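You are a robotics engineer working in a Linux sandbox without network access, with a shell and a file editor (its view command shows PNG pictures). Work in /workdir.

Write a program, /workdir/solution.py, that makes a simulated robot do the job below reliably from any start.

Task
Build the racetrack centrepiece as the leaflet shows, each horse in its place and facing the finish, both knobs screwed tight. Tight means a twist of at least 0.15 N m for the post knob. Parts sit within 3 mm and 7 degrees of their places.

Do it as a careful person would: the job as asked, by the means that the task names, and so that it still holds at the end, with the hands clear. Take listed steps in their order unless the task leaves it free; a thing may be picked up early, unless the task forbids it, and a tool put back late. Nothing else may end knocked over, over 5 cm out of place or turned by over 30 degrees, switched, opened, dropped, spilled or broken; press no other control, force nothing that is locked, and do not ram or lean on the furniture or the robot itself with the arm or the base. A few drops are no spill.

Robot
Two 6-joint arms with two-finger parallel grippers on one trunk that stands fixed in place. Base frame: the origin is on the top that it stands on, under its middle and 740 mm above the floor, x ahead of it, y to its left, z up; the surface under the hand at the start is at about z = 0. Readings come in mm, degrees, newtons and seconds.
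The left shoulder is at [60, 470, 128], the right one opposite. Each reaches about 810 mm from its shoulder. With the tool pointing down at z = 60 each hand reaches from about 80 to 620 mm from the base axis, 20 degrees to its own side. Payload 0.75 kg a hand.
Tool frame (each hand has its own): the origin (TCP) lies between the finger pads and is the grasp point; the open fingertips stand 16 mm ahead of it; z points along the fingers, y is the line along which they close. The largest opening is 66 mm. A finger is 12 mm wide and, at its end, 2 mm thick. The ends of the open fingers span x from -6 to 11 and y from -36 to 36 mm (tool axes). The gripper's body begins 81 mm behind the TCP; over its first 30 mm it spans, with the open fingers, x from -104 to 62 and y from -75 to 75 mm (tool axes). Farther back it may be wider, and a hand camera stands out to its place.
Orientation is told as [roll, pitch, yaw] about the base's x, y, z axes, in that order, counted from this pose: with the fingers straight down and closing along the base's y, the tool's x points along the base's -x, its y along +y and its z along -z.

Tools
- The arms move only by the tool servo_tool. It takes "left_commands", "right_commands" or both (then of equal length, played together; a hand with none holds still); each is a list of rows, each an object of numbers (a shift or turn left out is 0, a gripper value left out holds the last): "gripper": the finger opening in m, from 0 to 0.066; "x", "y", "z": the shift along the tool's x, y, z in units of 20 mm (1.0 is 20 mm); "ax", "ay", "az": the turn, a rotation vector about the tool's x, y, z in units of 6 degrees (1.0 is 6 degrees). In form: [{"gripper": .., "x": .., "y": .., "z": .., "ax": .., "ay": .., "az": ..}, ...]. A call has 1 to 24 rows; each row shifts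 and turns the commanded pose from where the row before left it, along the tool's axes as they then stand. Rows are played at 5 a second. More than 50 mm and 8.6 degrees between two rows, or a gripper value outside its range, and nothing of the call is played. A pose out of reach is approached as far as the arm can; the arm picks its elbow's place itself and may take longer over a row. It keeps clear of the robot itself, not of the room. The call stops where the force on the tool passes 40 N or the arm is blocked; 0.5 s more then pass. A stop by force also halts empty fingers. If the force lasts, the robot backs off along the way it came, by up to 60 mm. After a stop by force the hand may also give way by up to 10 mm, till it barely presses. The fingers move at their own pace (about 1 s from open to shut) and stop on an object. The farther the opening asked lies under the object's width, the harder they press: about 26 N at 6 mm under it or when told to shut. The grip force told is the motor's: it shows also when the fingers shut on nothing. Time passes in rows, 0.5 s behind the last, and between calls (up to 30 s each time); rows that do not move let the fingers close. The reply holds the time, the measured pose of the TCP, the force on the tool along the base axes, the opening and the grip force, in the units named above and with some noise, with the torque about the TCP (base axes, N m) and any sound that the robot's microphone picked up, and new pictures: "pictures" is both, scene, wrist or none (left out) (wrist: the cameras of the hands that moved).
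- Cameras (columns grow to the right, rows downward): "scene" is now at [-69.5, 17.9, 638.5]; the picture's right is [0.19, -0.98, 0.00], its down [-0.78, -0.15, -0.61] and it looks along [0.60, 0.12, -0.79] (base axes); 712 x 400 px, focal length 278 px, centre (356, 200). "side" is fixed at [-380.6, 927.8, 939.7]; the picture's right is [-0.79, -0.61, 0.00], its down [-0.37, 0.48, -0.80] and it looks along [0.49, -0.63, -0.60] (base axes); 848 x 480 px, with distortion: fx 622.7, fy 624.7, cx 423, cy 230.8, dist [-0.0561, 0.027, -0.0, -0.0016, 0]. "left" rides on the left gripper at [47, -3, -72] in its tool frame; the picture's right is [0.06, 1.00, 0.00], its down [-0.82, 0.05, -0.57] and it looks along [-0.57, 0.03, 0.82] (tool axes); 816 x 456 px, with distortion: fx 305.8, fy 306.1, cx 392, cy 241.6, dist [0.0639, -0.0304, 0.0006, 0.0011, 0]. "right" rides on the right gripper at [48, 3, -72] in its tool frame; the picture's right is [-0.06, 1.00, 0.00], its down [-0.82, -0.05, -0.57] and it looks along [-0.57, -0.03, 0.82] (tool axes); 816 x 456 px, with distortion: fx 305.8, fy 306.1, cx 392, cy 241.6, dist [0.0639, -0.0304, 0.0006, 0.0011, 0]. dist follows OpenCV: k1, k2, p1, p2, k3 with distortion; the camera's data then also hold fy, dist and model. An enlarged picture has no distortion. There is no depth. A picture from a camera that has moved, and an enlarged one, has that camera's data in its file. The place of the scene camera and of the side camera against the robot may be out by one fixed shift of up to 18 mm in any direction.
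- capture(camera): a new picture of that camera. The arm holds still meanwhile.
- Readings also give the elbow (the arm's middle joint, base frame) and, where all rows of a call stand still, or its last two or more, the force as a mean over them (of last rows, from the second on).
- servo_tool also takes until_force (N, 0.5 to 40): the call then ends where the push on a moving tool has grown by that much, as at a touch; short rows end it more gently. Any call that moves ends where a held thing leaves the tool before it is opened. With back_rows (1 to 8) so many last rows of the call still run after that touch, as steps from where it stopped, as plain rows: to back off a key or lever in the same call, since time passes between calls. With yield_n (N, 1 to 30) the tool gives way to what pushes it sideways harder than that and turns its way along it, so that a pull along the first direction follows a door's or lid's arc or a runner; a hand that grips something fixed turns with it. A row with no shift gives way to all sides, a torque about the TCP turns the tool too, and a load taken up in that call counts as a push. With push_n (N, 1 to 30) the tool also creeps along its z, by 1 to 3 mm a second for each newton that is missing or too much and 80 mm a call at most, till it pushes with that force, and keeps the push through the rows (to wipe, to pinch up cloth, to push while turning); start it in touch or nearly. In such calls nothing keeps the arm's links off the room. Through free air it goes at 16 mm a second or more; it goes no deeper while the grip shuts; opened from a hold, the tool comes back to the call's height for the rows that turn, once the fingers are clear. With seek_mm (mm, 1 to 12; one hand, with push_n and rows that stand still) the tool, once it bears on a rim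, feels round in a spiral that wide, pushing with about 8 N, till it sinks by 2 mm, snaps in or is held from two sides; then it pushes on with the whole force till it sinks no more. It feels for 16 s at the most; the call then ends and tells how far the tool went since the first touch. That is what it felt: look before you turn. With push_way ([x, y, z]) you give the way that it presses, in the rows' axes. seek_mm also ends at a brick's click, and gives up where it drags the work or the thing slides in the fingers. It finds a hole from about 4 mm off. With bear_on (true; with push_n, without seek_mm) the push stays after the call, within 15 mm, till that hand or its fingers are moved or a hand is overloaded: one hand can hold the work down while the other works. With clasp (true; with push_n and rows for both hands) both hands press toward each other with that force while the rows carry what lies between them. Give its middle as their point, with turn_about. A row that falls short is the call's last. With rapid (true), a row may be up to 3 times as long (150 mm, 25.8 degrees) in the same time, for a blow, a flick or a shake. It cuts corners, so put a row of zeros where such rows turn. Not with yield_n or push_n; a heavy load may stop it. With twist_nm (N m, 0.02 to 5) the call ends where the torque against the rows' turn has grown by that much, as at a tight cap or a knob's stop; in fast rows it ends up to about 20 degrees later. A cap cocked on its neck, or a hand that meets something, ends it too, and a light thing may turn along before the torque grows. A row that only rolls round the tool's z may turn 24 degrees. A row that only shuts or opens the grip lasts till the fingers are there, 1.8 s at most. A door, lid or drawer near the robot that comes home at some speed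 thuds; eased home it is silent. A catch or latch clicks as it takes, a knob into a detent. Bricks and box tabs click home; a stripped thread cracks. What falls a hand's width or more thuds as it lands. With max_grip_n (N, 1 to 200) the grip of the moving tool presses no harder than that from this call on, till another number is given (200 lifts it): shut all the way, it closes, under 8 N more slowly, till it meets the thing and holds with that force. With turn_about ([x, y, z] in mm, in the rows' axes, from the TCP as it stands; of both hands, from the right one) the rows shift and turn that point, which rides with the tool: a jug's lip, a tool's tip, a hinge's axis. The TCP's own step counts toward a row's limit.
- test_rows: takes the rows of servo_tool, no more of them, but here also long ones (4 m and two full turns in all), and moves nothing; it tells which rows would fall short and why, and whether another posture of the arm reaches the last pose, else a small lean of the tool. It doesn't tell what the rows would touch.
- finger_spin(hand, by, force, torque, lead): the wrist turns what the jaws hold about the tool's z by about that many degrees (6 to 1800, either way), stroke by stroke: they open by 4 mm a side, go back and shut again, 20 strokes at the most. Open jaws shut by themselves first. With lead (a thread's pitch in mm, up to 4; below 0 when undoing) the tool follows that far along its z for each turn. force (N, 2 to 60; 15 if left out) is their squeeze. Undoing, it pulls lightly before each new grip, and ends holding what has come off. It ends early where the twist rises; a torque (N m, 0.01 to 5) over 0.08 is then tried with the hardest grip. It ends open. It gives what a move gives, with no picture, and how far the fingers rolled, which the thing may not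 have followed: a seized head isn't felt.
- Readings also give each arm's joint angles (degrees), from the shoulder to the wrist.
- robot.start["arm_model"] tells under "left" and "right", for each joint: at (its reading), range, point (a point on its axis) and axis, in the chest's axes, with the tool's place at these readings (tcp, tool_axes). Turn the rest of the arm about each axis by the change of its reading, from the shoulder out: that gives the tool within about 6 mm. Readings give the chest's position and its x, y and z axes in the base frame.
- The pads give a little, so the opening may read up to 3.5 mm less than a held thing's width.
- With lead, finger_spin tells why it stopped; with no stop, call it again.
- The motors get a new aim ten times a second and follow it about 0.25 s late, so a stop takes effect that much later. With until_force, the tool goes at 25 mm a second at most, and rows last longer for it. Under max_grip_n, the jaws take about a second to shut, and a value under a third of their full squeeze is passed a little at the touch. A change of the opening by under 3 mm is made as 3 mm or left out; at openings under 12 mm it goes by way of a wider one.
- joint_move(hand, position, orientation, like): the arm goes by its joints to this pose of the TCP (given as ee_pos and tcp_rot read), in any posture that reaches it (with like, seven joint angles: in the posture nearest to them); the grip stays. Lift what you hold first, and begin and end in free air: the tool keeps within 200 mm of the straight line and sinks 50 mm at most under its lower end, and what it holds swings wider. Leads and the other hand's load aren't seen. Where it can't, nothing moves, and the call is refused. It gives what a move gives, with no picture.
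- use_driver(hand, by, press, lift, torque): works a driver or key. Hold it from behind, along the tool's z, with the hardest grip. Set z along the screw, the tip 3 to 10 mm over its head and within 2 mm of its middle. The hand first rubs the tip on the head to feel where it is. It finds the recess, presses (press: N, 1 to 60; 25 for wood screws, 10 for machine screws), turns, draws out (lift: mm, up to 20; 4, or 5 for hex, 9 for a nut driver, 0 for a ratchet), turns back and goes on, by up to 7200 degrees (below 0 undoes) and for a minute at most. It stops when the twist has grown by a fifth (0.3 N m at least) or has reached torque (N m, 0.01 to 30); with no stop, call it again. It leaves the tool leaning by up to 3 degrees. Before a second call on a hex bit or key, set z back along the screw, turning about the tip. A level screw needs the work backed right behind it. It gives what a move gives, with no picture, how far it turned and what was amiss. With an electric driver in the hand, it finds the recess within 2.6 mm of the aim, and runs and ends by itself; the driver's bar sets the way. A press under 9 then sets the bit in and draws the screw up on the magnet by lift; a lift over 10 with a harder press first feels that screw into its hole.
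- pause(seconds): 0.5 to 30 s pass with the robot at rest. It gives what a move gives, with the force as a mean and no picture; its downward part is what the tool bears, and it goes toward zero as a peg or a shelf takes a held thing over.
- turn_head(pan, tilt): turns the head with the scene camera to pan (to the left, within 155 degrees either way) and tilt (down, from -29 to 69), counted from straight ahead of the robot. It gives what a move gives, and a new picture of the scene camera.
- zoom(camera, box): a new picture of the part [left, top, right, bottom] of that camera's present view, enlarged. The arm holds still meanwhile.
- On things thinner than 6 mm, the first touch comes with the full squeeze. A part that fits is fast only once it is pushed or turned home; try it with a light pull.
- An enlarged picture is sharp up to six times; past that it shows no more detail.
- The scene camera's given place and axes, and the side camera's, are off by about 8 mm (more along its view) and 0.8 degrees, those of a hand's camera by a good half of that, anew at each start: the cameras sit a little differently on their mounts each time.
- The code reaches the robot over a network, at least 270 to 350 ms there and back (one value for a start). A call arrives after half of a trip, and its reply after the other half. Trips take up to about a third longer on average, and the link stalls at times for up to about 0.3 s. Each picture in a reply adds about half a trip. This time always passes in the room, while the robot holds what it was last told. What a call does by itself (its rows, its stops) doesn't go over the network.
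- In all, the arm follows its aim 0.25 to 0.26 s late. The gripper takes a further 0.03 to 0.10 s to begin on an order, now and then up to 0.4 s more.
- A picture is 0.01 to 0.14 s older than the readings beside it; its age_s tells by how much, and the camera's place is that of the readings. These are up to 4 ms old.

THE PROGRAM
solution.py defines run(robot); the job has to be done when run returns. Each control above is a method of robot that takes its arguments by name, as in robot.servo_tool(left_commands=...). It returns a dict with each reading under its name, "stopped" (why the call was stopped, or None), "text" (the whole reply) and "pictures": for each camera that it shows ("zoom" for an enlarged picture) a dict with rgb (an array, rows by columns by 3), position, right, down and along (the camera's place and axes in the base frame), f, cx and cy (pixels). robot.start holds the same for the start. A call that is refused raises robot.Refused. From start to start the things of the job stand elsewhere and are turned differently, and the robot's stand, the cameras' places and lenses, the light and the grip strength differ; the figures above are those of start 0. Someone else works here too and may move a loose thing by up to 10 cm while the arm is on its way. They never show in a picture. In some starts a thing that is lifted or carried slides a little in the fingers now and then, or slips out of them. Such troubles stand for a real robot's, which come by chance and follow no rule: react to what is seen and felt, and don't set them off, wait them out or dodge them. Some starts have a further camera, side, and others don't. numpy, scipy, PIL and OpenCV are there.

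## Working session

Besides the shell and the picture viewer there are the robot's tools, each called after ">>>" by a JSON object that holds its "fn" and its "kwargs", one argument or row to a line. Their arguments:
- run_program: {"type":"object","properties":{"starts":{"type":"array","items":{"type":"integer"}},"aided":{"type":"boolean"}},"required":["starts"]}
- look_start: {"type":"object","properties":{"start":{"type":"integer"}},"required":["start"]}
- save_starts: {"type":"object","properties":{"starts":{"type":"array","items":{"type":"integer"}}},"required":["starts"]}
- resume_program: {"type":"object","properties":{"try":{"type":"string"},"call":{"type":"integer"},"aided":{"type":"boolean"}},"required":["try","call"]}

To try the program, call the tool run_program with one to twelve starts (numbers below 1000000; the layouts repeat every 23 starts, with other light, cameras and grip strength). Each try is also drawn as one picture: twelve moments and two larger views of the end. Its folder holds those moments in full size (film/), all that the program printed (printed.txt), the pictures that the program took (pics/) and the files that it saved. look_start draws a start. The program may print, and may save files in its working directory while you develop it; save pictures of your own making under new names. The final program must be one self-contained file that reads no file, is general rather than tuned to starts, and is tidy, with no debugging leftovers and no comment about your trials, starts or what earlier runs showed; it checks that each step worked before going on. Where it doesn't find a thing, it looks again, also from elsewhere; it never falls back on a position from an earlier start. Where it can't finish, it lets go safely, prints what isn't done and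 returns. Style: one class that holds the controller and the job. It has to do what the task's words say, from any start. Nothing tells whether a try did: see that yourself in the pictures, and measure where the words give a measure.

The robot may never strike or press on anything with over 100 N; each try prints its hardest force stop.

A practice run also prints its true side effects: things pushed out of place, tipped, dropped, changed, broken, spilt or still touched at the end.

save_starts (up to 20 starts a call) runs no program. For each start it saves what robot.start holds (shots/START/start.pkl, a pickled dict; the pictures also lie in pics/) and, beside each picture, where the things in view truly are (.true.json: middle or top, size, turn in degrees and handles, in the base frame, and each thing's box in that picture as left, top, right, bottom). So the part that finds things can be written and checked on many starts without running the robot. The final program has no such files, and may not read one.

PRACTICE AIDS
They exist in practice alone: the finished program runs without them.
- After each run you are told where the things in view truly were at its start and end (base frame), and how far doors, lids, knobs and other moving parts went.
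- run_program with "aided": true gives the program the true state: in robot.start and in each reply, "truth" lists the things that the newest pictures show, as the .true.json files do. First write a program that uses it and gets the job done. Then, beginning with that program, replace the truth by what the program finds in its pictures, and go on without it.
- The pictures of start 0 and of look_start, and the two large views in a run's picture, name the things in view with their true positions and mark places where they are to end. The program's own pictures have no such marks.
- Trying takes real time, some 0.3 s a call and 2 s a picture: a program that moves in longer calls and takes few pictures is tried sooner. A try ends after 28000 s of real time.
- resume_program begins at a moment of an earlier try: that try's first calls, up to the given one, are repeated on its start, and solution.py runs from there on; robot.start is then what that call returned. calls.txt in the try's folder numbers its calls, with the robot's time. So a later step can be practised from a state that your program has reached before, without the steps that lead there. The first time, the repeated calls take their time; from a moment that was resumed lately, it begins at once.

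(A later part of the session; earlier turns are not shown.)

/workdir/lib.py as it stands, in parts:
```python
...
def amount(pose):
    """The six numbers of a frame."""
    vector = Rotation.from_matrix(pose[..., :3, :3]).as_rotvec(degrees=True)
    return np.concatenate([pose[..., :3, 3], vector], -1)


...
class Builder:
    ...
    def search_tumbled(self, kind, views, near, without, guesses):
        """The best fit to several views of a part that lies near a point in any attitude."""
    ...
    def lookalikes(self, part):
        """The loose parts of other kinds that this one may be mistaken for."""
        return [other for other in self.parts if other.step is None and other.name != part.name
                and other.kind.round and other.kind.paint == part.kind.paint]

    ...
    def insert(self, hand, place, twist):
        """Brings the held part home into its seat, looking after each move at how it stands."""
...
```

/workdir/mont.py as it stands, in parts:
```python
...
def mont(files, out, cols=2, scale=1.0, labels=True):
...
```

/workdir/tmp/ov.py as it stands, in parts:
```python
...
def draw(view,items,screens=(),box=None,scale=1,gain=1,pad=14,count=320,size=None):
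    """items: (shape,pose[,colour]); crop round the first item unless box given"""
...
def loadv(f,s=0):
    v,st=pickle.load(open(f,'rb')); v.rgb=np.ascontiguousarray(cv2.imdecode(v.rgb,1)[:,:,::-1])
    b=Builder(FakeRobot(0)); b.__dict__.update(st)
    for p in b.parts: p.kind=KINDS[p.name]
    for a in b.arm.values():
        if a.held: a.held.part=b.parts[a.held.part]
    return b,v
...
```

>>> {"fn": "run_program", "kwargs": {
  "starts": [23,47,49,51,52,56,34],
  "aided": true
}}

```text
start 23: the program ran to its end; ended at 2442 s after 1516 calls; force stops 0; side effects: none; picture: runs/026_start23/film.png
truly, at the start (base frame, mm): track fence middle [202.0, 368.0, 30.0], turned -93.0 degrees; track fence middle [252.0, 365.0, 30.0], turned -93.0 degrees; track fence middle [302.0, 362.0, 30.0], turned -93.0 degrees; track fence middle [352.0, 359.0, 30.0], turned -93.0 degrees; red racehorse middle [397.0, -226.0, 38.0], turned -96.0 degrees; blue racehorse middle [298.0, -215.0, 38.0], turned -96.0 degrees; yellow racehorse middle [447.0, -232.0, 38.0], turned -96.0 degrees; purple racehorse middle [348.0, -221.0, 38.0], turned -96.0 degrees; finish post middle [233.0, 467.0, 73.0], turned -93.0 degrees; finish post middle [313.0, 462.0, 73.0], turned -93.0 degrees; finish banner middle [566.0, -274.0, 13.0], turned 85.0 degrees; rose bush middle [253.0, -305.0, 26.0], turned -115.0 degrees; rose bush middle [200.0, -360.0, 26.0], turned -3.0 degrees; podium middle [151.0, -272.0, 16.0], turned -160.0 degrees; gold trophy middle [654.0, 333.0, 21.0], turned 103.0 degrees; post knob middle [506.0, 542.0, 12.0], turned 87.0 degrees
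truly, at the end (base frame, mm): track fence middle [265.0, 43.0, 32.0], turned -93.0 degrees; track fence middle [441.0, 170.0, 32.0], turned -93.0 degrees; track fence middle [271.0, 178.0, 32.0], turned 87.0 degrees; track fence middle [434.0, 36.0, 32.0], turned -93.0 degrees; red racehorse middle [331.0, 2.0, 40.0], turned -93.0 degrees; blue racehorse middle [405.0, 94.0, 40.0], turned -93.0 degrees; yellow racehorse middle [301.0, 124.0, 40.0], turned -93.0 degrees; purple racehorse middle [374.0, 191.0, 40.0], turned -93.0 degrees; finish post middle [260.0, -60.0, 75.0], turned 173.0 degrees; finish post middle [430.0, -67.0, 75.0], turned 84.0 degrees; finish banner middle [346.0, -63.0, 118.0], turned -2.0 degrees; rose bush middle [473.0, 0.0, 36.0], turned -177.0 degrees; rose bush middle [481.0, 160.0, 35.0], turned 80.0 degrees; podium middle [477.0, 81.0, 25.0], turned -105.0 degrees; gold trophy middle [477.0, 81.0, 55.0], turned 175.0 degrees; post knob middle [260.0, -60.0, 146.0], turned 133.0 degrees
left [] t 2440.2

start 47: the program ran to its end; ended at 1820 s after 1140 calls; force stops 0; side effects: none; picture: runs/026_start47/film.png
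truly, at the start (base frame, mm): track fence middle [234.0, 364.0, 30.0], turned -91.0 degrees; track fence middle [284.0, 362.0, 30.0], turned -91.0 degrees; track fence middle [334.0, 361.0, 30.0], turned -91.0 degrees; track fence middle [384.0, 360.0, 30.0], turned -91.0 degrees; red racehorse middle [422.0, -205.0, 38.0], turned -93.0 degrees; blue racehorse middle [322.0, -199.0, 38.0], turned -93.0 degrees; yellow racehorse middle [472.0, -207.0, 38.0], turned -93.0 degrees; purple racehorse middle [372.0, -202.0, 38.0], turned -93.0 degrees; finish post middle [262.0, 463.0, 73.0], turned -91.0 degrees; finish post middle [342.0, 461.0, 73.0], turned -91.0 degrees; finish banner middle [615.0, -303.0, 13.0], turned -80.0 degrees; rose bush middle [595.0, -368.0, 13.0], turned -128.0 degrees; rose bush middle [115.0, -306.0, 26.0], turned -4.0 degrees; podium middle [222.0, -289.0, 16.0], turned -155.0 degrees; gold trophy middle [503.0, 528.0, 21.0], turned -90.0 degrees; post knob middle [334.0, 551.0, 12.0], turned 21.0 degrees
truly, at the end (base frame, mm): track fence middle [265.0, 61.0, 32.0], turned -93.0 degrees; track fence middle [443.0, 186.0, 32.0], turned -93.0 degrees; track fence middle [273.0, 196.0, 32.0], turned 87.0 degrees; track fence middle [435.0, 51.0, 32.0], turned -93.0 degrees; red racehorse middle [331.0, 19.0, 40.0], turned -94.0 degrees; blue racehorse middle [407.0, 110.0, 40.0], turned -93.0 degrees; yellow racehorse middle [303.0, 141.0, 40.0], turned -93.0 degrees; purple racehorse middle [377.0, 207.0, 40.0], turned -93.0 degrees; finish post middle [429.0, -52.0, 75.0], turned 174.0 degrees; finish post middle [259.0, -42.0, 75.0], turned 172.0 degrees; finish banner middle [343.0, -47.0, 118.0], turned 177.0 degrees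; rose bush middle [474.0, 15.0, 35.0], turned 146.0 degrees; rose bush middle [483.0, 175.0, 35.0], turned 34.0 degrees; podium middle [479.0, 95.0, 25.0], turned -51.0 degrees; gold trophy middle [479.0, 95.0, 55.0], turned -124.0 degrees; post knob middle [259.0, -42.0, 146.0], turned 32.0 degrees
left [] t 1817.7

start 49: the program ran to its end; ended at 1669 s after 1049 calls; force stops 0; side effects: none; picture: runs/026_start49/film.png
truly, at the start (base frame, mm): track fence middle [259.0, 501.0, 30.0], turned -87.0 degrees; track fence middle [309.0, 504.0, 30.0], turned -87.0 degrees; track fence middle [359.0, 507.0, 30.0], turned -87.0 degrees; track fence middle [409.0, 510.0, 30.0], turned -87.0 degrees; red racehorse middle [381.0, -65.0, 38.0], turned -85.0 degrees; blue racehorse middle [281.0, -73.0, 38.0], turned -85.0 degrees; yellow racehorse middle [431.0, -61.0, 38.0], turned -85.0 degrees; purple racehorse middle [331.0, -69.0, 38.0], turned -85.0 degrees; finish post middle [279.0, 602.0, 73.0], turned -87.0 degrees; finish post middle [358.0, 607.0, 73.0], turned -87.0 degrees; finish banner middle [610.0, -229.0, 13.0], turned -95.0 degrees; rose bush middle [88.0, -26.0, 26.0], turned 114.0 degrees; rose bush middle [130.0, -190.0, 26.0], turned -144.0 degrees; podium middle [67.0, -212.0, 16.0], turned 81.0 degrees; gold trophy middle [564.0, 530.0, 21.0], turned 5.0 degrees; post knob middle [643.0, 446.0, 12.0], turned -154.0 degrees
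truly, at the end (base frame, mm): track fence middle [448.0, 166.0, 32.0], turned -93.0 degrees; track fence middle [285.0, 310.0, 32.0], turned 87.0 degrees; track fence middle [455.0, 301.0, 32.0], turned -93.0 degrees; track fence middle [278.0, 175.0, 32.0], turned -93.0 degrees; red racehorse middle [344.0, 133.0, 40.0], turned -93.0 degrees; blue racehorse middle [419.0, 224.0, 40.0], turned -93.0 degrees; yellow racehorse middle [315.0, 255.0, 40.0], turned -93.0 degrees; purple racehorse middle [389.0, 321.0, 40.0], turned -93.0 degrees; finish post middle [442.0, 63.0, 75.0], turned -97.0 degrees; finish post middle [272.0, 72.0, 75.0], turned 173.0 degrees; finish banner middle [357.0, 67.0, 118.0], turned -3.0 degrees; rose bush middle [494.0, 291.0, 35.0], turned 146.0 degrees; rose bush middle [486.0, 131.0, 35.0], turned -69.0 degrees; podium middle [491.0, 211.0, 25.0], turned -18.0 degrees; gold trophy middle [491.0, 210.0, 55.0], turned -42.0 degrees; post knob middle [272.0, 72.0, 146.0], turned -127.0 degrees
left [] t 1666.8

start 51: the program ran to its end; ended at 1497 s after 1024 calls; force stops 0; side effects: none; picture: runs/026_start51/film.png
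truly, at the start (base frame, mm): track fence middle [202.0, 335.0, 30.0], turned -106.0 degrees; track fence middle [250.0, 321.0, 30.0], turned -106.0 degrees; track fence middle [298.0, 307.0, 30.0], turned -106.0 degrees; track fence middle [346.0, 293.0, 30.0], turned -106.0 degrees; red racehorse middle [313.0, -299.0, 38.0], turned -90.0 degrees; blue racehorse middle [213.0, -299.0, 38.0], turned -90.0 degrees; yellow racehorse middle [363.0, -299.0, 38.0], turned -90.0 degrees; purple racehorse middle [263.0, -299.0, 38.0], turned -90.0 degrees; finish post middle [255.0, 424.0, 73.0], turned -106.0 degrees; finish post middle [331.0, 401.0, 73.0], turned -106.0 degrees; finish banner middle [552.0, -362.0, 13.0], turned -103.0 degrees; rose bush middle [125.0, -138.0, 26.0], turned -33.0 degrees; rose bush middle [405.0, -520.0, 26.0], turned -171.0 degrees; podium middle [358.0, -404.0, 23.0], turned -90.0 degrees; gold trophy middle [459.0, 402.0, 21.0], turned -102.0 degrees; post knob middle [574.0, 405.0, 12.0], turned -146.0 degrees
truly, at the end (base frame, mm): track fence middle [433.0, -25.0, 32.0], turned 93.0 degrees; track fence middle [424.0, 110.0, 32.0], turned -86.0 degrees; track fence middle [263.0, -36.0, 32.0], turned -86.0 degrees; track fence middle [255.0, 99.0, 32.0], turned -86.0 degrees; red racehorse middle [334.0, -69.0, 40.0], turned -87.0 degrees; blue racehorse middle [398.0, 30.0, 40.0], turned -86.0 degrees; yellow racehorse middle [291.0, 48.0, 40.0], turned -86.0 degrees; purple racehorse middle [357.0, 123.0, 40.0], turned -86.0 degrees; finish post middle [439.0, -127.0, 75.0], turned -90.0 degrees; finish post middle [269.0, -138.0, 75.0], turned -90.0 degrees; finish banner middle [355.0, -133.0, 118.0], turned -176.0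 degrees; rose bush middle [465.0, 105.0, 35.0], turned 34.0 degrees; rose bush middle [476.0, -55.0, 35.0], turned -124.0 degrees; podium middle [471.0, 24.0, 25.0], turned 80.0 degrees; gold trophy middle [471.0, 24.0, 55.0], turned -114.0 degrees; post knob middle [439.0, -127.0, 146.0], turned -12.0 degrees
left [] t 1495.0

start 52: the program ran to its end; ended at 1429 s after 983 calls; force stops 0; side effects: none; picture: runs/026_start52/film.png
truly, at the start (base frame, mm): track fence middle [172.0, 322.0, 30.0], turned -125.0 degrees; track fence middle [213.0, 294.0, 30.0], turned -125.0 degrees; track fence middle [254.0, 265.0, 30.0], turned -125.0 degrees; track fence middle [295.0, 236.0, 30.0], turned -125.0 degrees; red racehorse middle [315.0, -324.0, 38.0], turned -92.0 degrees; blue racehorse middle [215.0, -320.0, 38.0], turned -92.0 degrees; yellow racehorse middle [365.0, -326.0, 38.0], turned -92.0 degrees; purple racehorse middle [265.0, -322.0, 38.0], turned -92.0 degrees; finish post middle [250.0, 390.0, 73.0], turned -125.0 degrees; finish post middle [315.0, 344.0, 73.0], turned -125.0 degrees; finish banner middle [578.0, -354.0, 13.0], turned 115.0 degrees; rose bush middle [97.0, -266.0, 26.0], turned 48.0 degrees; rose bush middle [437.0, -307.0, 26.0], turned 124.0 degrees; podium middle [467.0, -391.0, 16.0], turned 17.0 degrees; gold trophy middle [451.0, 443.0, 21.0], turned 110.0 degrees; post knob middle [537.0, 362.0, 12.0], turned 128.0 degrees
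truly, at the end (base frame, mm): track fence middle [392.0, -69.0, 32.0], turned 88.0 degrees; track fence middle [222.0, -62.0, 32.0], turned -92.0 degrees; track fence middle [397.0, 66.0, 32.0], turned -92.0 degrees; track fence middle [228.0, 72.0, 32.0], turned 88.0 degrees; red racehorse middle [288.0, -103.0, 40.0], turned -92.0 degrees; blue racehorse middle [362.0, -11.0, 40.0], turned -93.0 degrees; yellow racehorse middle [258.0, 19.0, 40.0], turned -92.0 degrees; purple racehorse middle [331.0, 86.0, 40.0], turned -92.0 degrees; finish post middle [388.0, -172.0, 75.0], turned 85.0 degrees; finish post middle [218.0, -165.0, 75.0], turned -96.0 degrees; finish banner middle [303.0, -169.0, 118.0], turned 178.0 degrees; rose bush middle [432.0, -104.0, 35.0], turned -72.0 degrees; rose bush middle [439.0, 56.0, 35.0], turned -80.0 degrees; podium middle [435.0, -24.0, 25.0], turned -172.0 degrees; gold trophy middle [434.0, -24.0, 55.0], turned 94.0 degrees; post knob middle [388.0, -172.0, 146.0], turned 168.0 degrees
left [] t 1427.2

start 56: the program ran to its end; ended at 1498 s after 1035 calls; force stops 0; side effects: none; picture: runs/026_start56/film.png
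truly, at the start (base frame, mm): track fence middle [229.0, 319.0, 30.0], turned -87.0 degrees; track fence middle [279.0, 322.0, 30.0], turned -87.0 degrees; track fence middle [329.0, 325.0, 30.0], turned -87.0 degrees; track fence middle [378.0, 328.0, 30.0], turned -87.0 degrees; red racehorse middle [362.0, -261.0, 38.0], turned -87.0 degrees; blue racehorse middle [262.0, -267.0, 38.0], turned -87.0 degrees; yellow racehorse middle [412.0, -258.0, 38.0], turned -87.0 degrees; purple racehorse middle [312.0, -264.0, 38.0], turned -87.0 degrees; finish post middle [248.0, 420.0, 73.0], turned -87.0 degrees; finish post middle [328.0, 425.0, 73.0], turned -87.0 degrees; finish banner middle [617.0, -368.0, 13.0], turned 128.0 degrees; rose bush middle [339.0, -528.0, 13.0], turned -159.0 degrees; rose bush middle [197.0, -234.0, 26.0], turned 123.0 degrees; podium middle [506.0, -298.0, 16.0], turned -96.0 degrees; gold trophy middle [524.0, 265.0, 21.0], turned 41.0 degrees; post knob middle [108.0, 246.0, 12.0], turned 176.0 degrees
truly, at the end (base frame, mm): track fence middle [414.0, 0.0, 32.0], turned -87.0 degrees; track fence middle [244.0, -9.0, 32.0], turned -87.0 degrees; track fence middle [407.0, 135.0, 32.0], turned -87.0 degrees; track fence middle [237.0, 125.0, 32.0], turned -87.0 degrees; red racehorse middle [315.0, -43.0, 40.0], turned -87.0 degrees; blue racehorse middle [379.0, 55.0, 40.0], turned -87.0 degrees; yellow racehorse middle [273.0, 75.0, 40.0], turned -87.0 degrees; purple racehorse middle [339.0, 148.0, 40.0], turned -87.0 degrees; finish post middle [420.0, -103.0, 75.0], turned -90.0 degrees; finish post middle [250.0, -112.0, 75.0], turned 179.0 degrees; finish banner middle [335.0, -108.0, 118.0], turned -177.0 degrees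; rose bush middle [457.0, -31.0, 35.0], turned -116.0 degrees; rose bush middle [448.0, 129.0, 35.0], turned 127.0 degrees; podium middle [453.0, 49.0, 25.0], turned -58.0 degrees; gold trophy middle [453.0, 49.0, 55.0], turned 0.0 degrees; post knob middle [420.0, -103.0, 146.0], turned -9.0 degrees
left [] t 1495.4

start 34: the program ran to its end; ended at 1878 s after 1185 calls; force stops 0; side effects: none; picture: runs/026_start34/film.png
truly, at the start (base frame, mm): track fence middle [364.0, 471.0, 30.0], turned -99.0 degrees; track fence middle [413.0, 463.0, 30.0], turned -99.0 degrees; track fence middle [462.0, 455.0, 30.0], turned -99.0 degrees; track fence middle [512.0, 447.0, 30.0], turned -99.0 degrees; red racehorse middle [364.0, -119.0, 38.0], turned -94.0 degrees; blue racehorse middle [264.0, -112.0, 38.0], turned -94.0 degrees; yellow racehorse middle [413.0, -122.0, 38.0], turned -94.0 degrees; purple racehorse middle [314.0, -116.0, 38.0], turned -94.0 degrees; finish post middle [405.0, 566.0, 73.0], turned -99.0 degrees; finish post middle [483.0, 553.0, 73.0], turned -99.0 degrees; finish banner middle [546.0, -257.0, 13.0], turned -132.0 degrees; rose bush middle [252.0, -302.0, 26.0], turned -41.0 degrees; rose bush middle [337.0, -299.0, 13.0], turned 24.0 degrees; podium middle [568.0, -131.0, 16.0], turned -12.0 degrees; gold trophy middle [491.0, 670.0, 21.0], turned 31.0 degrees; post knob middle [258.0, 394.0, 12.0], turned 51.0 degrees
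truly, at the end (base frame, mm): track fence middle [287.0, 280.0, 32.0], turned 86.0 degrees; track fence middle [456.0, 269.0, 32.0], turned -94.0 degrees; track fence middle [278.0, 146.0, 32.0], turned -94.0 degrees; track fence middle [447.0, 135.0, 32.0], turned -94.0 degrees; red racehorse middle [343.0, 104.0, 40.0], turned -94.0 degrees; blue racehorse middle [419.0, 193.0, 40.0], turned -94.0 degrees; yellow racehorse middle [316.0, 225.0, 40.0], turned -94.0 degrees; purple racehorse middle [391.0, 291.0, 40.0], turned -94.0 degrees; finish post middle [441.0, 32.0, 75.0], turned -97.0 degrees; finish post middle [271.0, 43.0, 75.0], turned 172.0 degrees; finish banner middle [356.0, 37.0, 118.0], turned 177.0 degrees; rose bush middle [485.0, 99.0, 35.0], turned -62.0 degrees; rose bush middle [496.0, 259.0, 35.0], turned 58.0 degrees; podium middle [491.0, 179.0, 25.0], turned 91.0 degrees; gold trophy middle [491.0, 179.0, 55.0], turned -47.0 degrees; post knob middle [441.0, 32.0, 146.0], turned 167.0 degrees
left [] t 1875.8
```

```bash
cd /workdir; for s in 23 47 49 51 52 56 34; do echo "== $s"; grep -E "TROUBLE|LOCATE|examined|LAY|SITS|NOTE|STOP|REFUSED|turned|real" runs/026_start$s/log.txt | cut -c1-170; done
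```

```text
== 23
[452] TROUBLE the trophy is not where it was
[470] LOCATE trophy t 659.2
  examined 0.69 [0.57 0.81 0.92 0.  ] [663.03 321.07  -1.93   0.     0.     0.  ]
  turned 2082.0 True
STOP 941 servo_tool stopped in row 20 (right hand): the held thing left the tool; the commanded pose is now the measured one
[942] TROUBLE the knob slipped out
[959] LOCATE knob t 1445.2
  examined 0.73 [0.72 0.76 0.69 0.92 0.  ] [ 225.43   48.26   12.65  114.76   28.68 -108.91]
[979] LAY DOWN left [ 150.05   10.81   22.8  -124.72 -124.72   -5.45]
STOP 980 servo_tool stopped in row 6 (left hand): the held thing left the tool; the commanded pose is now the measured one
[981] TROUBLE the knob slipped out
[998] LOCATE knob t 1514.0
  examined 0.47 [0.21 0.76 0.45 0.76 0.  ] [219.18  41.29  30.65 -48.   155.39   7.6 ]
  examined 0.17 [0.4  0.21 0.46 0.19 0.06] [394.65 236.71  15.58  79.83  -1.96 -35.51]
  examined 0.12 [0.19 0.21 0.25 0.22 0.  ] [ 472.03 -205.44   14.01   79.89   65.6   -75.81]
  examined 0.23 [0.3  0.44 0.  ] [342.52  74.71  34.27  33.21  88.6  -31.52]
  examined 0.34 [0.34 0.82 0.  ] [ 337.73 -115.28   33.97 -124.61   12.33  118.25]
  examined 0.47 [0.63 0.52 0.79 0.06] [ 316.59  -41.8    29.49  133.56 -107.73   34.36]
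  examined 0.26 [0.31 0.19 0.64 0.  ] [399.05 141.56  33.53 -34.31  88.3   32.55]
  examined 0.18 [0.26 0.27 0.28 0.34 0.06] [332.22  61.18  75.73 136.56  82.65   6.93]
  examined 0.24 [0.28 0.25 0.47 0.33 0.06] [ 453.66 -355.5     9.86   23.91  -94.65   92.83]
  examined 0.15 [0.32 0.23 0.11 0.36 0.06] [ 402.93 -371.49   19.85 -101.67   59.31  -66.92]
[1264] TROUBLE a knob was not found
[1281] LOCATE knob t 2093.7
  examined 0.63 [0.58 0.56 0.74 0.93 0.  ] [214.99  43.57  31.09 -35.36 158.44   5.6 ]
  turned 1989.0 True
real 4775 cpu 298
== 47
  turned 2115.0 True
  turned 1989.0 True
real 4114 cpu 141
== 49
[321] TROUBLE the podium is not where it was
[339] LOCATE podium t 503.3
  examined 0.86 [0.92 0.84 0.83 0.9  0.  ] [ 105.17 -156.4    11.07   38.73   15.08 -132.88]
  turned 2142.0 True
  turned 1990.0 True
real 3690 cpu 140
== 51
[343] LOCATE podium t 492.1
  examined 0.26 [0.32 1.   0.06] [ 745.48 -175.93   58.84   16.21 -106.81  -11.83]
  examined 0.27 [0.33 0.98 0.06] [714.97 293.91  18.72 -35.53  52.69 -54.63]
  examined 0.38 [0.51 0.21 0.42 0.68 0.  ] [-90.82 119.89  20.15  -2.12  89.98   2.12]
  examined -0.07 [0.12 0.07 0.07 0.  ] [ 737.5  -402.22   11.9     0.      0.      0.  ]
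  examined 0.34 [0.53 0.36 0.13 0.4  0.  ] [ -69.85 -142.34   20.54   -3.22   89.96    3.22]
  examined 0.94 [0.92 0.96 0.93 0.63 0.  ] [ 359.94 -405.6    16.81    0.      0.      0.  ]
  turned 1978.0 True
  turned 1981.0 True
real 3125 cpu 162
== 52
  turned 1975.0 True
[741] LAY DOWN left [ 469.87  449.8    21.95   -0.   -175.     -0.  ]
[759] LOCATE knob t 1107.4
  examined 0.77 [0.78 0.86 0.85 0.9  0.06] [462.12 459.31  12.48   7.52  87.43   9.72]
  turned 1977.0 True
real 3155 cpu 128
== 56
[291] TROUBLE the bush is not where it was
[308] LOCATE bush t 439.8
  examined 0.62 [0.64 0.62 0.6  0.68 0.  ] [ 335.91 -544.38   10.54  -72.32   57.18   83.2 ]
  turned 1972.0 True
  REFUSED joint_move it found no way there; nothing moved
  REFUSED joint_move it found no way there; nothing moved
  turned 1972.0 True
real 3220 cpu 139
== 34
[269] TROUBLE the bush is not where it was
[286] LOCATE bush t 436.8
  examined 0.67 [0.73 0.7  0.58 0.71 0.  ] [ 204.74 -269.1     8.43  -97.18   33.16  111.79]
[482] LOCATE trophy t 755.0
  examined 0.76 [0.54 0.91 0.82 0.92 0.  ] [484.33 671.9   -0.98   0.     0.     0.  ]
[623] TROUBLE the knob is not where it was
[640] LOCATE knob t 992.7
  examined 0.80 [0.82 0.78 0.94 0.  ] [262.83 408.55  11.43 100.25  47.05 -95.13]
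  turned 2151.0 True
  REFUSED joint_move it found no way there; nothing moved
  turned 1976.0 True
real 4032 cpu 158
```

View /workdir/runs/026_start23/film.png

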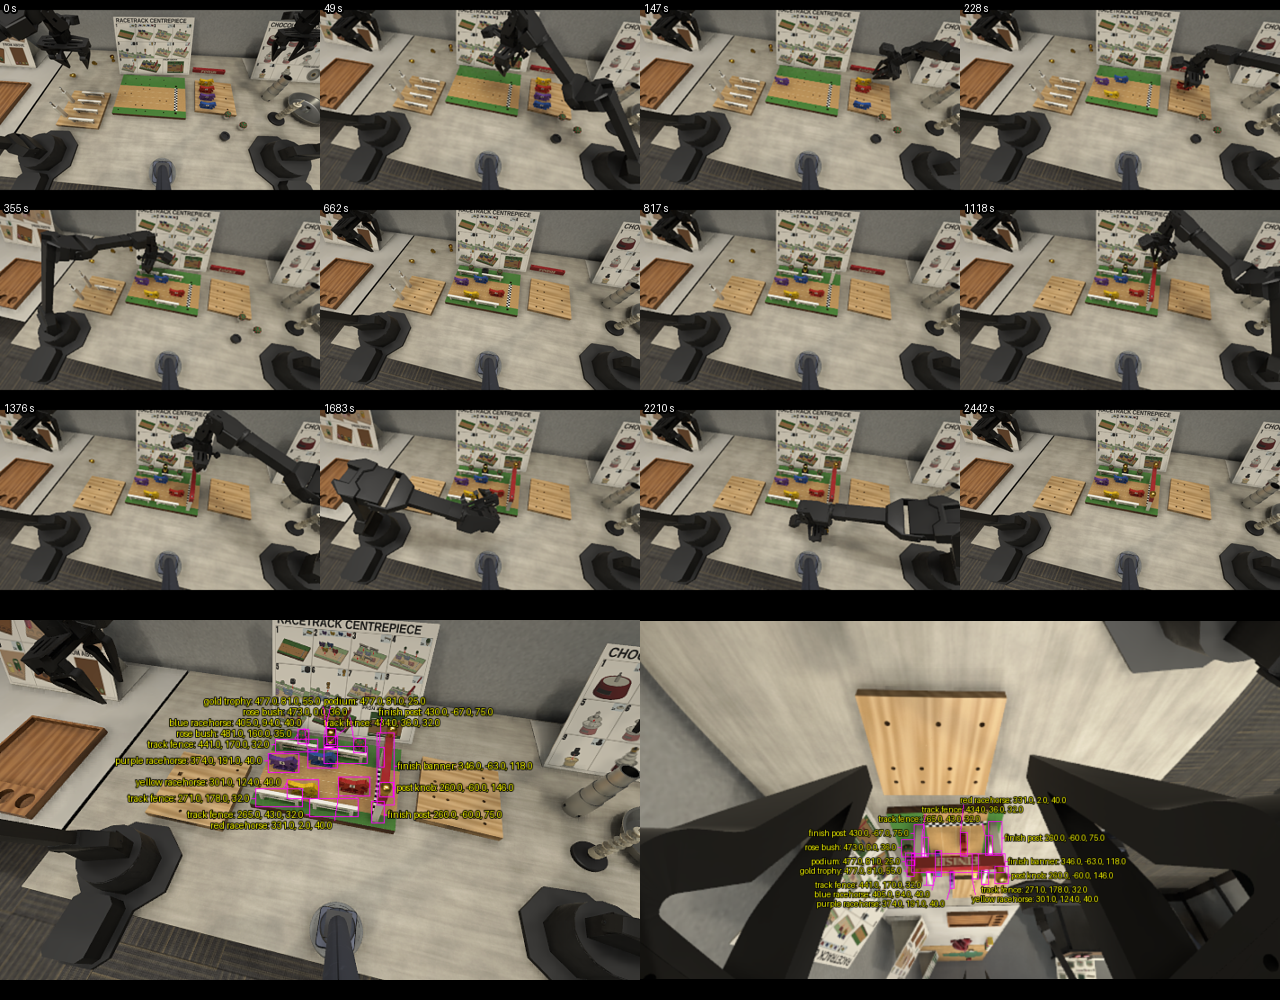

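```bash
cd /workdir && awk '/turned 2082/{f=1} f' runs/026_start23/log.txt | grep -v -E "stands|sighting" | head -75 | cut -c1-200
```

```text
  turned 2082.0 True
  error 0.76 [(169, 0.76)] [-1.43 -0.31 -0.61  0.38 -0.25  0.23] [0.62 0.39 0.85]
  error 0.75 [(144, 0.75)] [ 0.25  1.31  0.08 -0.05  0.22 -0.32] [0.43 1.91 0.99]
  error 0.98 [(337, 0.98)] [-0.53  5.93  0.18  0.43  0.21  0.02] [0.23 0.45 0.95]
  put 0.84 [(92, 0.79), (54, 0.75), (100, 0.91)] [-0.33  0.45  0.89 -0.22 -0.    0.15]
  settle [-0.56  0.33 -1.35] 0.65
  press 8 5 [-0.53 -0.77  0.28] [-2.9, -4.8, 13.2]
CHECKPOINT s16 call 916 t 1386.3
[916] PICK knob left slant 27 width 16 skew 0 cost 10.8 at [517.33 550.49  13.02] t 1386.3
  look knob 0.73 1.00 [1.26 3.64 2.23 4.32 0.   0.23]
  search 0.75 [2. 4. 3. 5. 0. 0.] []
  settle [ 0.24  0.22 -0.77] 0.32
  grip 14.8 of 16
  held 0.83 [(103, 0.84)] [ 0.34 -0.16  0.57  0.35 -5.26  0.15] [0.65 0.25 1.02 1.79 1.18 0.89]
[925] MOVE left cost 10.2 handover t 1402.1
  held 0.85 [(104, 0.87)] [ 0.17 -0.05 -0.09  0.22 -0.39  0.09] [0.64 0.25 1.   1.79 1.17 0.89]
  taker 0.76 [(89, 0.76)] [-1.43  1.44  1.76  0.07 -0.06 -0.04] [0.43 1.09 0.86 1.41 1.41 1.45]
  settle [ 0.66 -0.58 -1.96] 0.88
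  grip 22.4 of 25
  held 0.87 [(87, 0.87)] [-0.08  0.18 -1.87 -0.28  1.16 -0.01] [0.52 0.28 0.92 1.22 1.44 0.99]
[939] MOVE right cost 4.3 [150.   0.   0.] t 1431.2
  board 0.78 [-0.06 -0.39  0.    0.    0.   -0.09]
STOP 941 servo_tool stopped in row 20 (right hand): the held thing left the tool; the commanded pose is now the measured one
  truth [210.0, 42.0, 12.0] 141.0 87 want [150.    0.   15.5]
[942] TROUBLE the knob slipped out
  board 0.78 [-0.01 -0.    0.    0.    0.   -0.  ]
  board 0.78 [0. 0. 0. 0. 0. 0.]
  tray [ 0.05  0.42 -0.05  0.    0.    0.17]
  tray [0.33 0.49 0.7  0.   0.   0.  ]
[959] LOCATE knob t 1445.2
  [962] lead [211.08  40.09  12.28] 0.81 0.89 [210.7   39.64   9.87]
  [967] lead [210.7   39.64   9.87] 0.86 0.92 [211.3   41.47   9.97]
  [970] lead [210.7   39.64   9.87] 0.85 0.95 [213.77  39.66   9.41]
  examined 0.73 [0.72 0.76 0.69 0.92 0.  ] [ 225.43   48.26   12.65  114.76   28.68 -108.91]
[970] PICK knob left slant 3 width 16 skew 0 cost 12.5 at [225.43  48.26  12.65] t 1479.6
  look knob 0.63 1.00 [ 1.5  -0.77  0.07  1.05  0.    0.05]
  search 0.71 [ 4. -1.  2.  1.  0.  0.] []
  settle [0.21 0.74 0.35] 0.76
  grip 14.6 of 16
  held 0.81 [(100, 0.81)] [ 1.02 -0.07 -2.35  0.09 -3.92 -0.09] [0.51 0.33 0.75 1.97 1.12 0.85]
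[979] LAY DOWN left [ 150.05   10.81   22.8  -124.72 -124.72   -5.45]
STOP 980 servo_tool stopped in row 6 (left hand): the held thing left the tool; the commanded pose is now the measured one
[981] TROUBLE the knob slipped out
  board 0.78 [-0. -0.  0.  0.  0. -0.]
  board 0.78 [-0.  0.  0.  0.  0.  0.]
  tray [ 0.03 -0.06 -0.05  0.    0.   -0.01]
  tray [ 0.07  0.12  0.17  0.    0.   -0.01]
[998] LOCATE knob t 1514.0
  [1001] lead [209.06  40.27   7.81] 0.45 0.95 [219.63  46.05  13.57]
  [1004] lead [219.63  46.05  13.57] 0.67 0.91 [223.65  44.22  14.31]
  [1007] lead [219.63  46.05  13.57] 0.46 0.60 [224.2   48.09  11.78]
  examined 0.47 [0.21 0.76 0.45 0.76 0.  ] [219.18  41.29  30.65 -48.   155.39   7.6 ]
  [1013] lead [345.54 278.26  29.14] 0.18 0.00 [342.09 275.36  29.16]
  [1016] lead [339.2  219.21  32.81] 0.37 0.00 [346.86 224.19  33.23]
  [1019] lead [346.86 224.19  33.23] 0.15 0.00 [341.36 221.69  32.59]
  [1022] lead [346.86 224.19  33.23] 0.34 0.00 [341.55 216.63  33.1 ]
  examined 0.17 [0.4  0.21 0.46 0.19 0.06] [394.65 236.71  15.58  79.83  -1.96 -35.51]
  [1033] lead [ 423.72 -214.89   32.35] 0.22 0.85 [ 458.84 -206.55   34.69]
  [1036] lead [ 458.84 -206.55   34.69] 0.22 0.01 [ 422.27 -214.87   33.59]
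  [1039] lead [ 458.84 -206.55   34.69] 0.20 0.05 [ 422.72 -211.5    31.72]
  examined 0.12 [0.19 0.21 0.25 0.22 0.  ] [ 472.03 -205.44   14.01   79.89   65.6   -75.81]
  [1047] lead [415.11 138.22  33.29] 0.30 0.17 [417.   143.88  33.54]
  [1052] lead [ 334.22 -166.66   34.5 ] 0.19 0.00 [ 334.18 -157.3    35.08]
  [1060] lead [321.14 238.77  11.37] 0.15 0.01 [325.12 233.55  11.6 ]
  [1066] lead [419.69 190.44  32.99] 0.23 0.00 [422.15 190.71  32.76]
  [1078] lead [396.6   36.88  32.82] 0.28 0.01 [401.17  38.23  33.21]
  examined 0.23 [0.3  0.44 0.  ] [342.52  74.71  34.27  33.21  88.6  -31.52]
  [1088] lead [301.24 198.11  33.08] 0.20 0.00 [305.27 197.87  33.12]
  [1108] lead [303.77 -97.03  33.61] 0.35 0.82 [ 321.26 -112.44   33.12]
  examined 0.34 [0.34 0.82 0.  ] [ 337.73 -115.28   33.97 -124.61   12.33  118.25]
  [1113] lead [299.88 -34.82  33.38] 0.36 0.12 [299.37 -25.4   33.  ]
  [1116] lead [299.37 -25.4   33.  ] 0.35 0.84 [300.6  -28.96  33.43]
  examined 0.47 [0.63 0.52 0.79 0.06] [ 316.59  -41.8    29.49  133.56 -107.73   34.36]
  [1133] lead [ 349.82 -203.93   34.97] 0.25 0.02 [ 357.07 -197.55   35.37]
  [1136] lead [ 297.59 -256.45   34.24] 0.20 0.01 [ 296.77 -252.77   34.23]
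```

```bash
cd /workdir && awk '/turned 1975/{f=1} f' runs/026_start52/log.txt | grep -v -E "stands|sighting" | head -50 | cut -c1-200; for s in 47 49 34; do echo "== $s"; grep -E "PICK|MOVE" runs/026_start$s/log.txt | awk '{print $2,$3,$4,$5,$6,$7,$8}' | tr '\n' ';' | sed 's/slant//g;s/cost//g;s/width//g;s/PICK/\nP/g' | tail -22; done
```

```text
  turned 1975.0 True
  error 0.83 [(366, 0.81)] [-1.13  0.08 -0.6  -0.66 -0.25  0.22] [0.31 0.39 0.82]
  error 0.87 [(160, 0.86)] [ 0.3   0.81  0.16  0.01  0.26 -0.33] [0.25 0.81 0.98]
  error 0.97 [(373, 0.96)] [-1.58  2.55  0.31  0.65  0.23  0.08] [0.23 0.39 0.97]
  put 0.79 [(103, 0.65), (57, 0.87), (101, 0.88)] [-0.03  0.62  0.85 -0.09 -0.06 -0.02]
  settle [-0.08 -0.13 -0.35] 0.15
  press 8 5 [-0.04 -0.29 -0.53] [0.6, 1.2, 19.3]
CHECKPOINT s16 call 731 t 1069.0
[731] PICK knob left slant 3 width 16 skew 0 cost 13.5 at [540.78 272.42  13.4 ] t 1069.0
  look knob 0.71 1.00 [ 1.02 -2.49  0.56 -4.63 -0.   -0.24]
  search 0.75 [ 2. -2.  1. -5. -0. -0.] []
  settle [-0.35  0.83 -0.11] 0.90
  grip 14.9 of 16
  held 0.81 [(101, 0.79)] [ 0.32  0.25 -3.04  0.03 -3.85  0.22] [0.55 0.3  0.79 1.97 1.12 0.84]
[741] LAY DOWN left [ 469.87  449.8    21.95   -0.   -175.     -0.  ]
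  board 0.75 [-0.1   0.09  0.    0.    0.    0.  ]
  tray [ 3.29 -0.86 -1.07  0.    0.    0.12]
  tray [ 0.3   1.08 -0.04  0.    0.   -0.1 ]
[759] LOCATE knob t 1107.4
  [762] lead [478.37 459.53  12.33] 0.85 0.84 [478.92 459.35  11.27]
  [765] lead [478.92 459.35  11.27] 0.92 0.88 [478.35 460.8   11.93]
  [768] lead [478.92 459.35  11.27] 0.88 0.97 [479.07 460.21  12.95]
  examined 0.77 [0.78 0.86 0.85 0.9  0.06] [462.12 459.31  12.48   7.52  87.43   9.72]
[768] PICK knob left slant 18 width 16 skew 0 cost 11.4 at [462.12 459.31  12.48] t 1131.5
  look knob 0.80 1.00 [ 1.18 -0.25  0.52 -0.04  0.01  0.  ]
  search 0.82 [ 2. -0.  1. -0.  0.  0.] []
  settle [-0.05 -0.52  0.61] 0.52
  grip 14.9 of 16
  held 0.89 [(101, 0.89)] [ 0.86  0.21 -1.62 -0.25 -0.3  -0.2 ] [0.61 0.26 0.92 1.92 1.25 0.89]
[775] MOVE left cost 11.6 handover t 1147.3
  held 0.94 [(101, 0.94)] [ 0.17 -0.01 -0.28 -0.03 -0.03 -0.06] [0.62 0.25 0.91 1.92 1.24 0.88]
  taker 0.86 [(99, 0.86)] [-1.17  1.56  3.59  0.    0.01  0.04] [0.58 1.07 0.56 1.49 1.46 1.48]
  settle [ 0.51 -0.71 -0.77] 0.87
  grip 22.4 of 25
  held 0.91 [(68, 0.91)] [-0.9  -0.05 -2.02  0.13 -0.01  0.01] [0.65 0.25 0.89 1.83 3.2  0.99]
[788] MOVE right cost 4.3 [ 480. -450.    0.] t 1175.7
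  board 0.75 [0. 0. 0. 0. 0. 0.]
  held 0.83 [(67, 0.83)] [ 0.08  0.1  -0.37 -0.01 -0.68  0.02] [0.63 0.27 0.91 1.84 3.29 0.99]
  put 0.90 [(99, 0.9)] [-1.34 -1.2  -3.37  0.14 -0.26 -0.06]
  truth [388.0, -172.0, 146.0] 168.0 0 want [ 480.  -450.    15.5]
[796] PICK knob right slant 0 width 25 skew 0 cost 0.1 at [ 480. -450.    0.] t 1189.0
  look knob 0.64 1.00 [-0.96 -1.22 -2.21  0.    0.    0.  ]
  search 0.78 [-1. -0. -5.  0.  0.  0.] []
  settle [-0.94  0.83  0.02] 1.26
  grip 22.4 of 25
  held 0.77 [(86, 0.77)] [ 0.15 -0.04 -5.45  0.31  0.35  0.02] [0.5  0.24 0.84 1.39 1.42 0.99]
[803] MOVE right cost 0.4 goal t 1199.0
  board 0.75 [-0. -0.  0.  0.  0.  0.]
  error 0.78 [(370, 0.75)] [-1.02 -1.58 -1.06  0.75  0.23  0.24] [0.3  0.41 0.82]
  error 0.85 [(118, 0.85)] [ 0.69  0.44 -0.02 -0.02  0.17 -0.1 ] [0.31 0.29 0.99]
== 47
P purple horse left  0 ;MOVE left  0.1 goal t 170.1;
P yellow horse right  30 ;MOVE right  0.8 goal t 209.4;
P blue horse right  30 ;MOVE right  1.7 goal t 248.1;
P red horse right  8 ;MOVE right  0.1 goal t 293.3;
P fence left  15  10;MOVE left  1.3 goal t 335.6;
P fence left  0  10;MOVE left  0.1 goal t 374.3;
P fence left  0  10;MOVE left  0.1 goal t 411.1;
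P fence left  15  10;MOVE left  0.3 goal t 452.6;
P bush right  0  29;MOVE right  4.2 [ 0. -85.;
P bush left  4  29;MOVE left  0.1 goal t 555.7;
P bush right  30  29;
P bush right  37  29;MOVE right  2.8 goal t 613.9;
P podium right  0  38;MOVE right  4.3 [ 0. -85.;
P podium left  8  38;MOVE left  0.2 goal t 709.3;
P trophy left  8  26;MOVE left  0.2 goal t 753.3;
P post left  30  16;MOVE left  1.5 goal t 788.6;
P post left  8  16;MOVE left  0.1 goal t 878.0;
P banner right  8  18;MOVE right  0.2 goal t 944.1;
P knob left  27  16;MOVE left  17.3 handover t 999.5;MOVE right  11.4 [150. 0. 0.];
P knob right  8  25;MOVE right  7.2 goal t 1060.0;
P knob left  27  16;MOVE left  10.1 handover t 1529.3;MOVE right  4.3 [150. 0. 0.];
P knob right  0  25;MOVE right  0.8 goal t 1582.8;== 49
P yellow horse left  30 ;MOVE left  1.0 goal t 155.5;
P blue horse left  15 ;MOVE left  0.3 goal t 190.8;
P red horse left  15 ;MOVE left  0.6 goal t 225.8;
P fence left  8  10;MOVE left  0.3 goal t 260.3;
P fence left  0  10;MOVE left  0.1 goal t 297.7;
P fence left  0  10;MOVE left  0.2 goal t 334.2;
P fence left  15  10;MOVE left  0.4 goal t 374.4;
P bush left  8  29;MOVE left  0.1 goal t 416.2;
P bush left  30  29;MOVE left  0.8 goal t 459.2;
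P podium left  30  38;
P podium right  17  38;MOVE right  4.6 [ 0. -85.;
P podium left  0  38;MOVE left  0.0 goal t 601.0;
P trophy left  0  26;MOVE left  0.1 goal t 643.1;
P post left  8  16;MOVE left  0.3 goal t 676.5;
P post left  0  16;MOVE left  0.1 goal t 738.8;
P banner right  19  18;MOVE right  4.8 [150. 60. 0.];
P banner left  0  18;MOVE left  0.1 goal t 824.1;
P knob left  27  16;
P knob left  27  16;MOVE left  17.8 handover t 879.6;MOVE right  12.1 [150. -60. 0.];
P knob left  8  25;MOVE left  7.3 goal t 948.2;
P knob left  31  16;MOVE left  10.2 handover t 1369.9;MOVE right  4.2 [150. 0. 0.];
P knob left  0  25;MOVE left  0.9 goal t 1437.8;== 34
P yellow horse left  45 ;MOVE left  3.4 goal t 159.9;
P blue horse left  15 ;MOVE left  0.3 goal t 196.3;
P red horse right  30 ;MOVE right  0.6 goal t 237.4;
P fence left  8  10;MOVE left  0.6 goal t 276.9;
P fence left  0  10;MOVE left  0.1 goal t 314.8;
P fence left  4  10;MOVE left  0.2 goal t 351.4;
P fence left  15  10;MOVE left  0.5 goal t 390.9;
P bush right  4  29;
P bush right  23  23;MOVE right  5.9 handover t 499.2;MOVE left  0.1 goal t 528.1;
P bush right  37  29;MOVE right  5.9 [ 0. 85.;
P bush left  8  29;MOVE left  0.2 goal t 626.1;
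P podium right  15  38;MOVE right  4.3 [ 0. -85.;
P podium left  0  38;MOVE left  0.9 goal t 720.7;
P trophy left  0  26;MOVE left  0.1 goal t 794.4;
P post left  15  16;MOVE left  0.3 goal t 828.3;
P post left  0  16;MOVE left  0.1 goal t 869.6;
P banner right  30  18;MOVE right  2.0 goal t 920.9;
P knob left  12  16;
P knob left  27  16;MOVE left  19.9 handover t 1034.2;MOVE right  13.9 [150. -60. 0.];
P knob left  15  25;MOVE left  9.9 goal t 1100.5;
P knob left  19  16;MOVE left  11.9 handover t 1569.6;MOVE right  4.7 [150. -60. 0.];
P knob left  0  25;MOVE left  1.1 goal t 1640.1;
```

```bash
cd /workdir && cat tmp/ov.py tmp/t38.py; ls runs/026_start23/v | sed -n '/0998/,/1013/p'; ls tmp/*.py | wc -l; grep -l search_tumbled tmp/*.py
```

```text
import sys; sys.path.insert(0,'tmp'); sys.path.insert(0,'.')
from sv import *
def draw(view,items,screens=(),box=None,scale=1,gain=1,pad=14,count=320,size=None):
    """items: (shape,pose[,colour]); crop round the first item unless box given"""
    if box is None:
        px=project(view,carry(items[0][1],items[0][0].corners)); lo=px.min(0)-pad; hi=px.max(0)+pad
        H,W=view.rgb.shape[:2]; box=np.r_[np.clip(lo,0,(W-8,H-8)),np.clip(hi,8,(W,H))].astype(int)
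    if size: scale=min(size[0]/(box[2]-box[0]),size[1]/(box[3]-box[1]))
    im=view.rgb[box[1]:box[3],box[0]:box[2],::-1]
    if gain!=1: im=(255*np.clip(im/255*gain,0,1)**0.8).astype(np.uint8)
    im=cv2.resize(im,None,fx=scale,fy=scale,interpolation=cv2.INTER_CUBIC)
    for it in items:
        o=outline(it[0],it[1],view,screens if len(it)<4 else (),count)
        for p in (project(view,o.points)-box[:2]+.5)*scale-.5: cv2.circle(im,(int(round(p[0])),int(round(p[1]))),0 if scale<2.5 else 1,it[2] if len(it)>2 else (255,255,0),-1)
    return im
NAMES={'track fence':'fence','finish post':'post','finish banner':'banner','rose bush':'bush','podium':'podium','gold trophy':'trophy','post knob':'knob'}
def kname(t): return NAMES.get(t['name'],t['name'].replace('race',''))
def tpose(t):
    k=KINDS[kname(t)]
    return frame(turn(2,t['yaw'])@turn(1,t['tilt']),t['centre'])@shift(*-k.shape.middle)
class FakeRobot:
    def __init__(s,n): s.start=pickle.load(open(f'shots/{n}/start.pkl','rb'))
def offline(s):
    b=Builder(FakeRobot(s%23)); st=pickle.load(open(f'runs/007_start{s}/state_cal.pkl','rb')); b.__dict__.update(st)
    log=pickle.load(open(f'runs/007_start{s}/log.pkl','rb'))
    for c,kw,r in log: b.reading.update(r)
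    b.parts=Builder(FakeRobot(0)).parts; b.trays=[]; b.bench=b.board.copy(); b.leaflet=b.board@shift(-160,175,-18)
    d=pickle.load(open(f'runs/007_start{s}/v_survey.pkl','rb')); over=d['view']
    H,W=over.rgb.shape[:2]; xs=np.round(np.linspace(0,W,4)).astype(int); ys=np.round(np.linspace(0,H,4)).astype(int)
    for k,t in enumerate(d['tiles']):
        j,i=divmod(k,3); g=over.rgb[ys[j]:ys[j+1],xs[i]:xs[i+1]].mean((0,1))/t.rgb.mean((0,1)); t.rgb=(t.rgb*g).clip(0,255).astype(np.uint8)
    return b,stitch(over,d['tiles'])
def loadv(f,s=0):
    v,st=pickle.load(open(f,'rb')); v.rgb=np.ascontiguousarray(cv2.imdecode(v.rgb,1)[:,:,::-1])
    b=Builder(FakeRobot(0)); b.__dict__.update(st)
    for p in b.parts: p.kind=KINDS[p.name]
    for a in b.arm.values():
        if a.held: a.held.part=b.parts[a.held.part]
    return b,v
def moves(run):
    """(call no, hand, control, kw, aim, motors, reading) for each move"""
    b=Builder(FakeRobot(0)); out=[]
    for n,(c,kw,r) in enumerate(pickle.load(open(f'{run}/log.pkl','rb')),1):
        b.reading.update(r)
        for h in HANDS:
            if c in('servo_tool','joint_move') and (h+'_commands' in kw or kw.get('hand')==h): out.append((n,h,c,kw,r['aim'][h],b.read_joints(h),r))
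    return out
import sys,glob; sys.path.insert(0,'tmp')
from ov import *
ims=[];name=sys.argv[1]
for a in sys.argv[2:]:
  run,ns=a.split(':'); lo,hi=map(int,ns.split('-'))
  for f in sorted(glob.glob(f'runs/{run}/v/*.pkl')):
    n=int(f.split('/')[-1][:4])
    if not lo<=n<=hi or 'pano' in f: continue
    b,v=loadv(f); H,W=v.rgb.shape[:2]
    for h,a in b.arm.items():
        if a.held and a.held.part.pose is None: a.held.part.pose=b.tool(h)@a.held.in_hand
    p=min([p for p in b.parts if name in p.name and p.pose is not None],key=lambda p:angle_between(p.pose[:3,3]-v.pose[:3,3],sight(v,[W/2,H/2])[0])+norm(p.pose[:3,3]-v.pose[:3,3])/10)
    if not in_picture(v,project(v,carry(p.pose,p.kind.shape.middle))): continue
    im=draw(v,[(p.kind.shape,p.pose,(255,0,255))],b.screens(v,[p]),size=(260,260),count=70,gain=1.3,pad=25); cv2.putText(im,f.split('/')[-1][:-4],(3,12),0,.45,(0,255,255))
    ims.append(im)
mont(ims,'tmp/a.png',min(6,len(ims)))
0998_pano.pkl
1001_left.pkl
1004_left.pkl
1007_left.pkl
1010_left.pkl
1013_left.pkl
58
```

```bash
cd /workdir && cat > tmp/t60.py <<'EOF'
# usage: t60.py NAME run call call call x y z : redo search_tumbled on saved views
import sys,glob,time; sys.path.insert(0,'tmp')
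from ov import *
np.set_printoptions(precision=2,suppress=True,linewidth=200)
name,run=sys.argv[1:3]; calls=list(map(int,sys.argv[3].split(','))); spot=np.array(list(map(float,sys.argv[4].split(','))))
vs=[]
for n in calls:
    b,v=loadv(glob.glob(f'runs/{run}/v/{n:04d}_*.pkl')[0]); vs.append(v)
part=next(p for p in b.parts if p.name==name and p.pose is None)
t=time.time(); fit=b.search_tumbled(part.kind,vs,spot,b.lookalikes(part),[])
print(time.time()-t,fit.worth,fit.info,amount(fit.pose))
mont([draw(v,[(part.kind.shape,fit.pose,(255,0,255))],size=(400,400),count=90,gain=1.2,pad=45) for v in vs],'tmp/a.png',3)
EOF
python3 tmp/t60.py knob 026_start23 1001,1004,1007 219.6,46,13.6
```

```text
4.077180862426758 0.5981352596686326 [0.55 0.7  0.53 0.81 0.  ] [215.38  45.01  30.16 -28.6  159.68   4.53]
```

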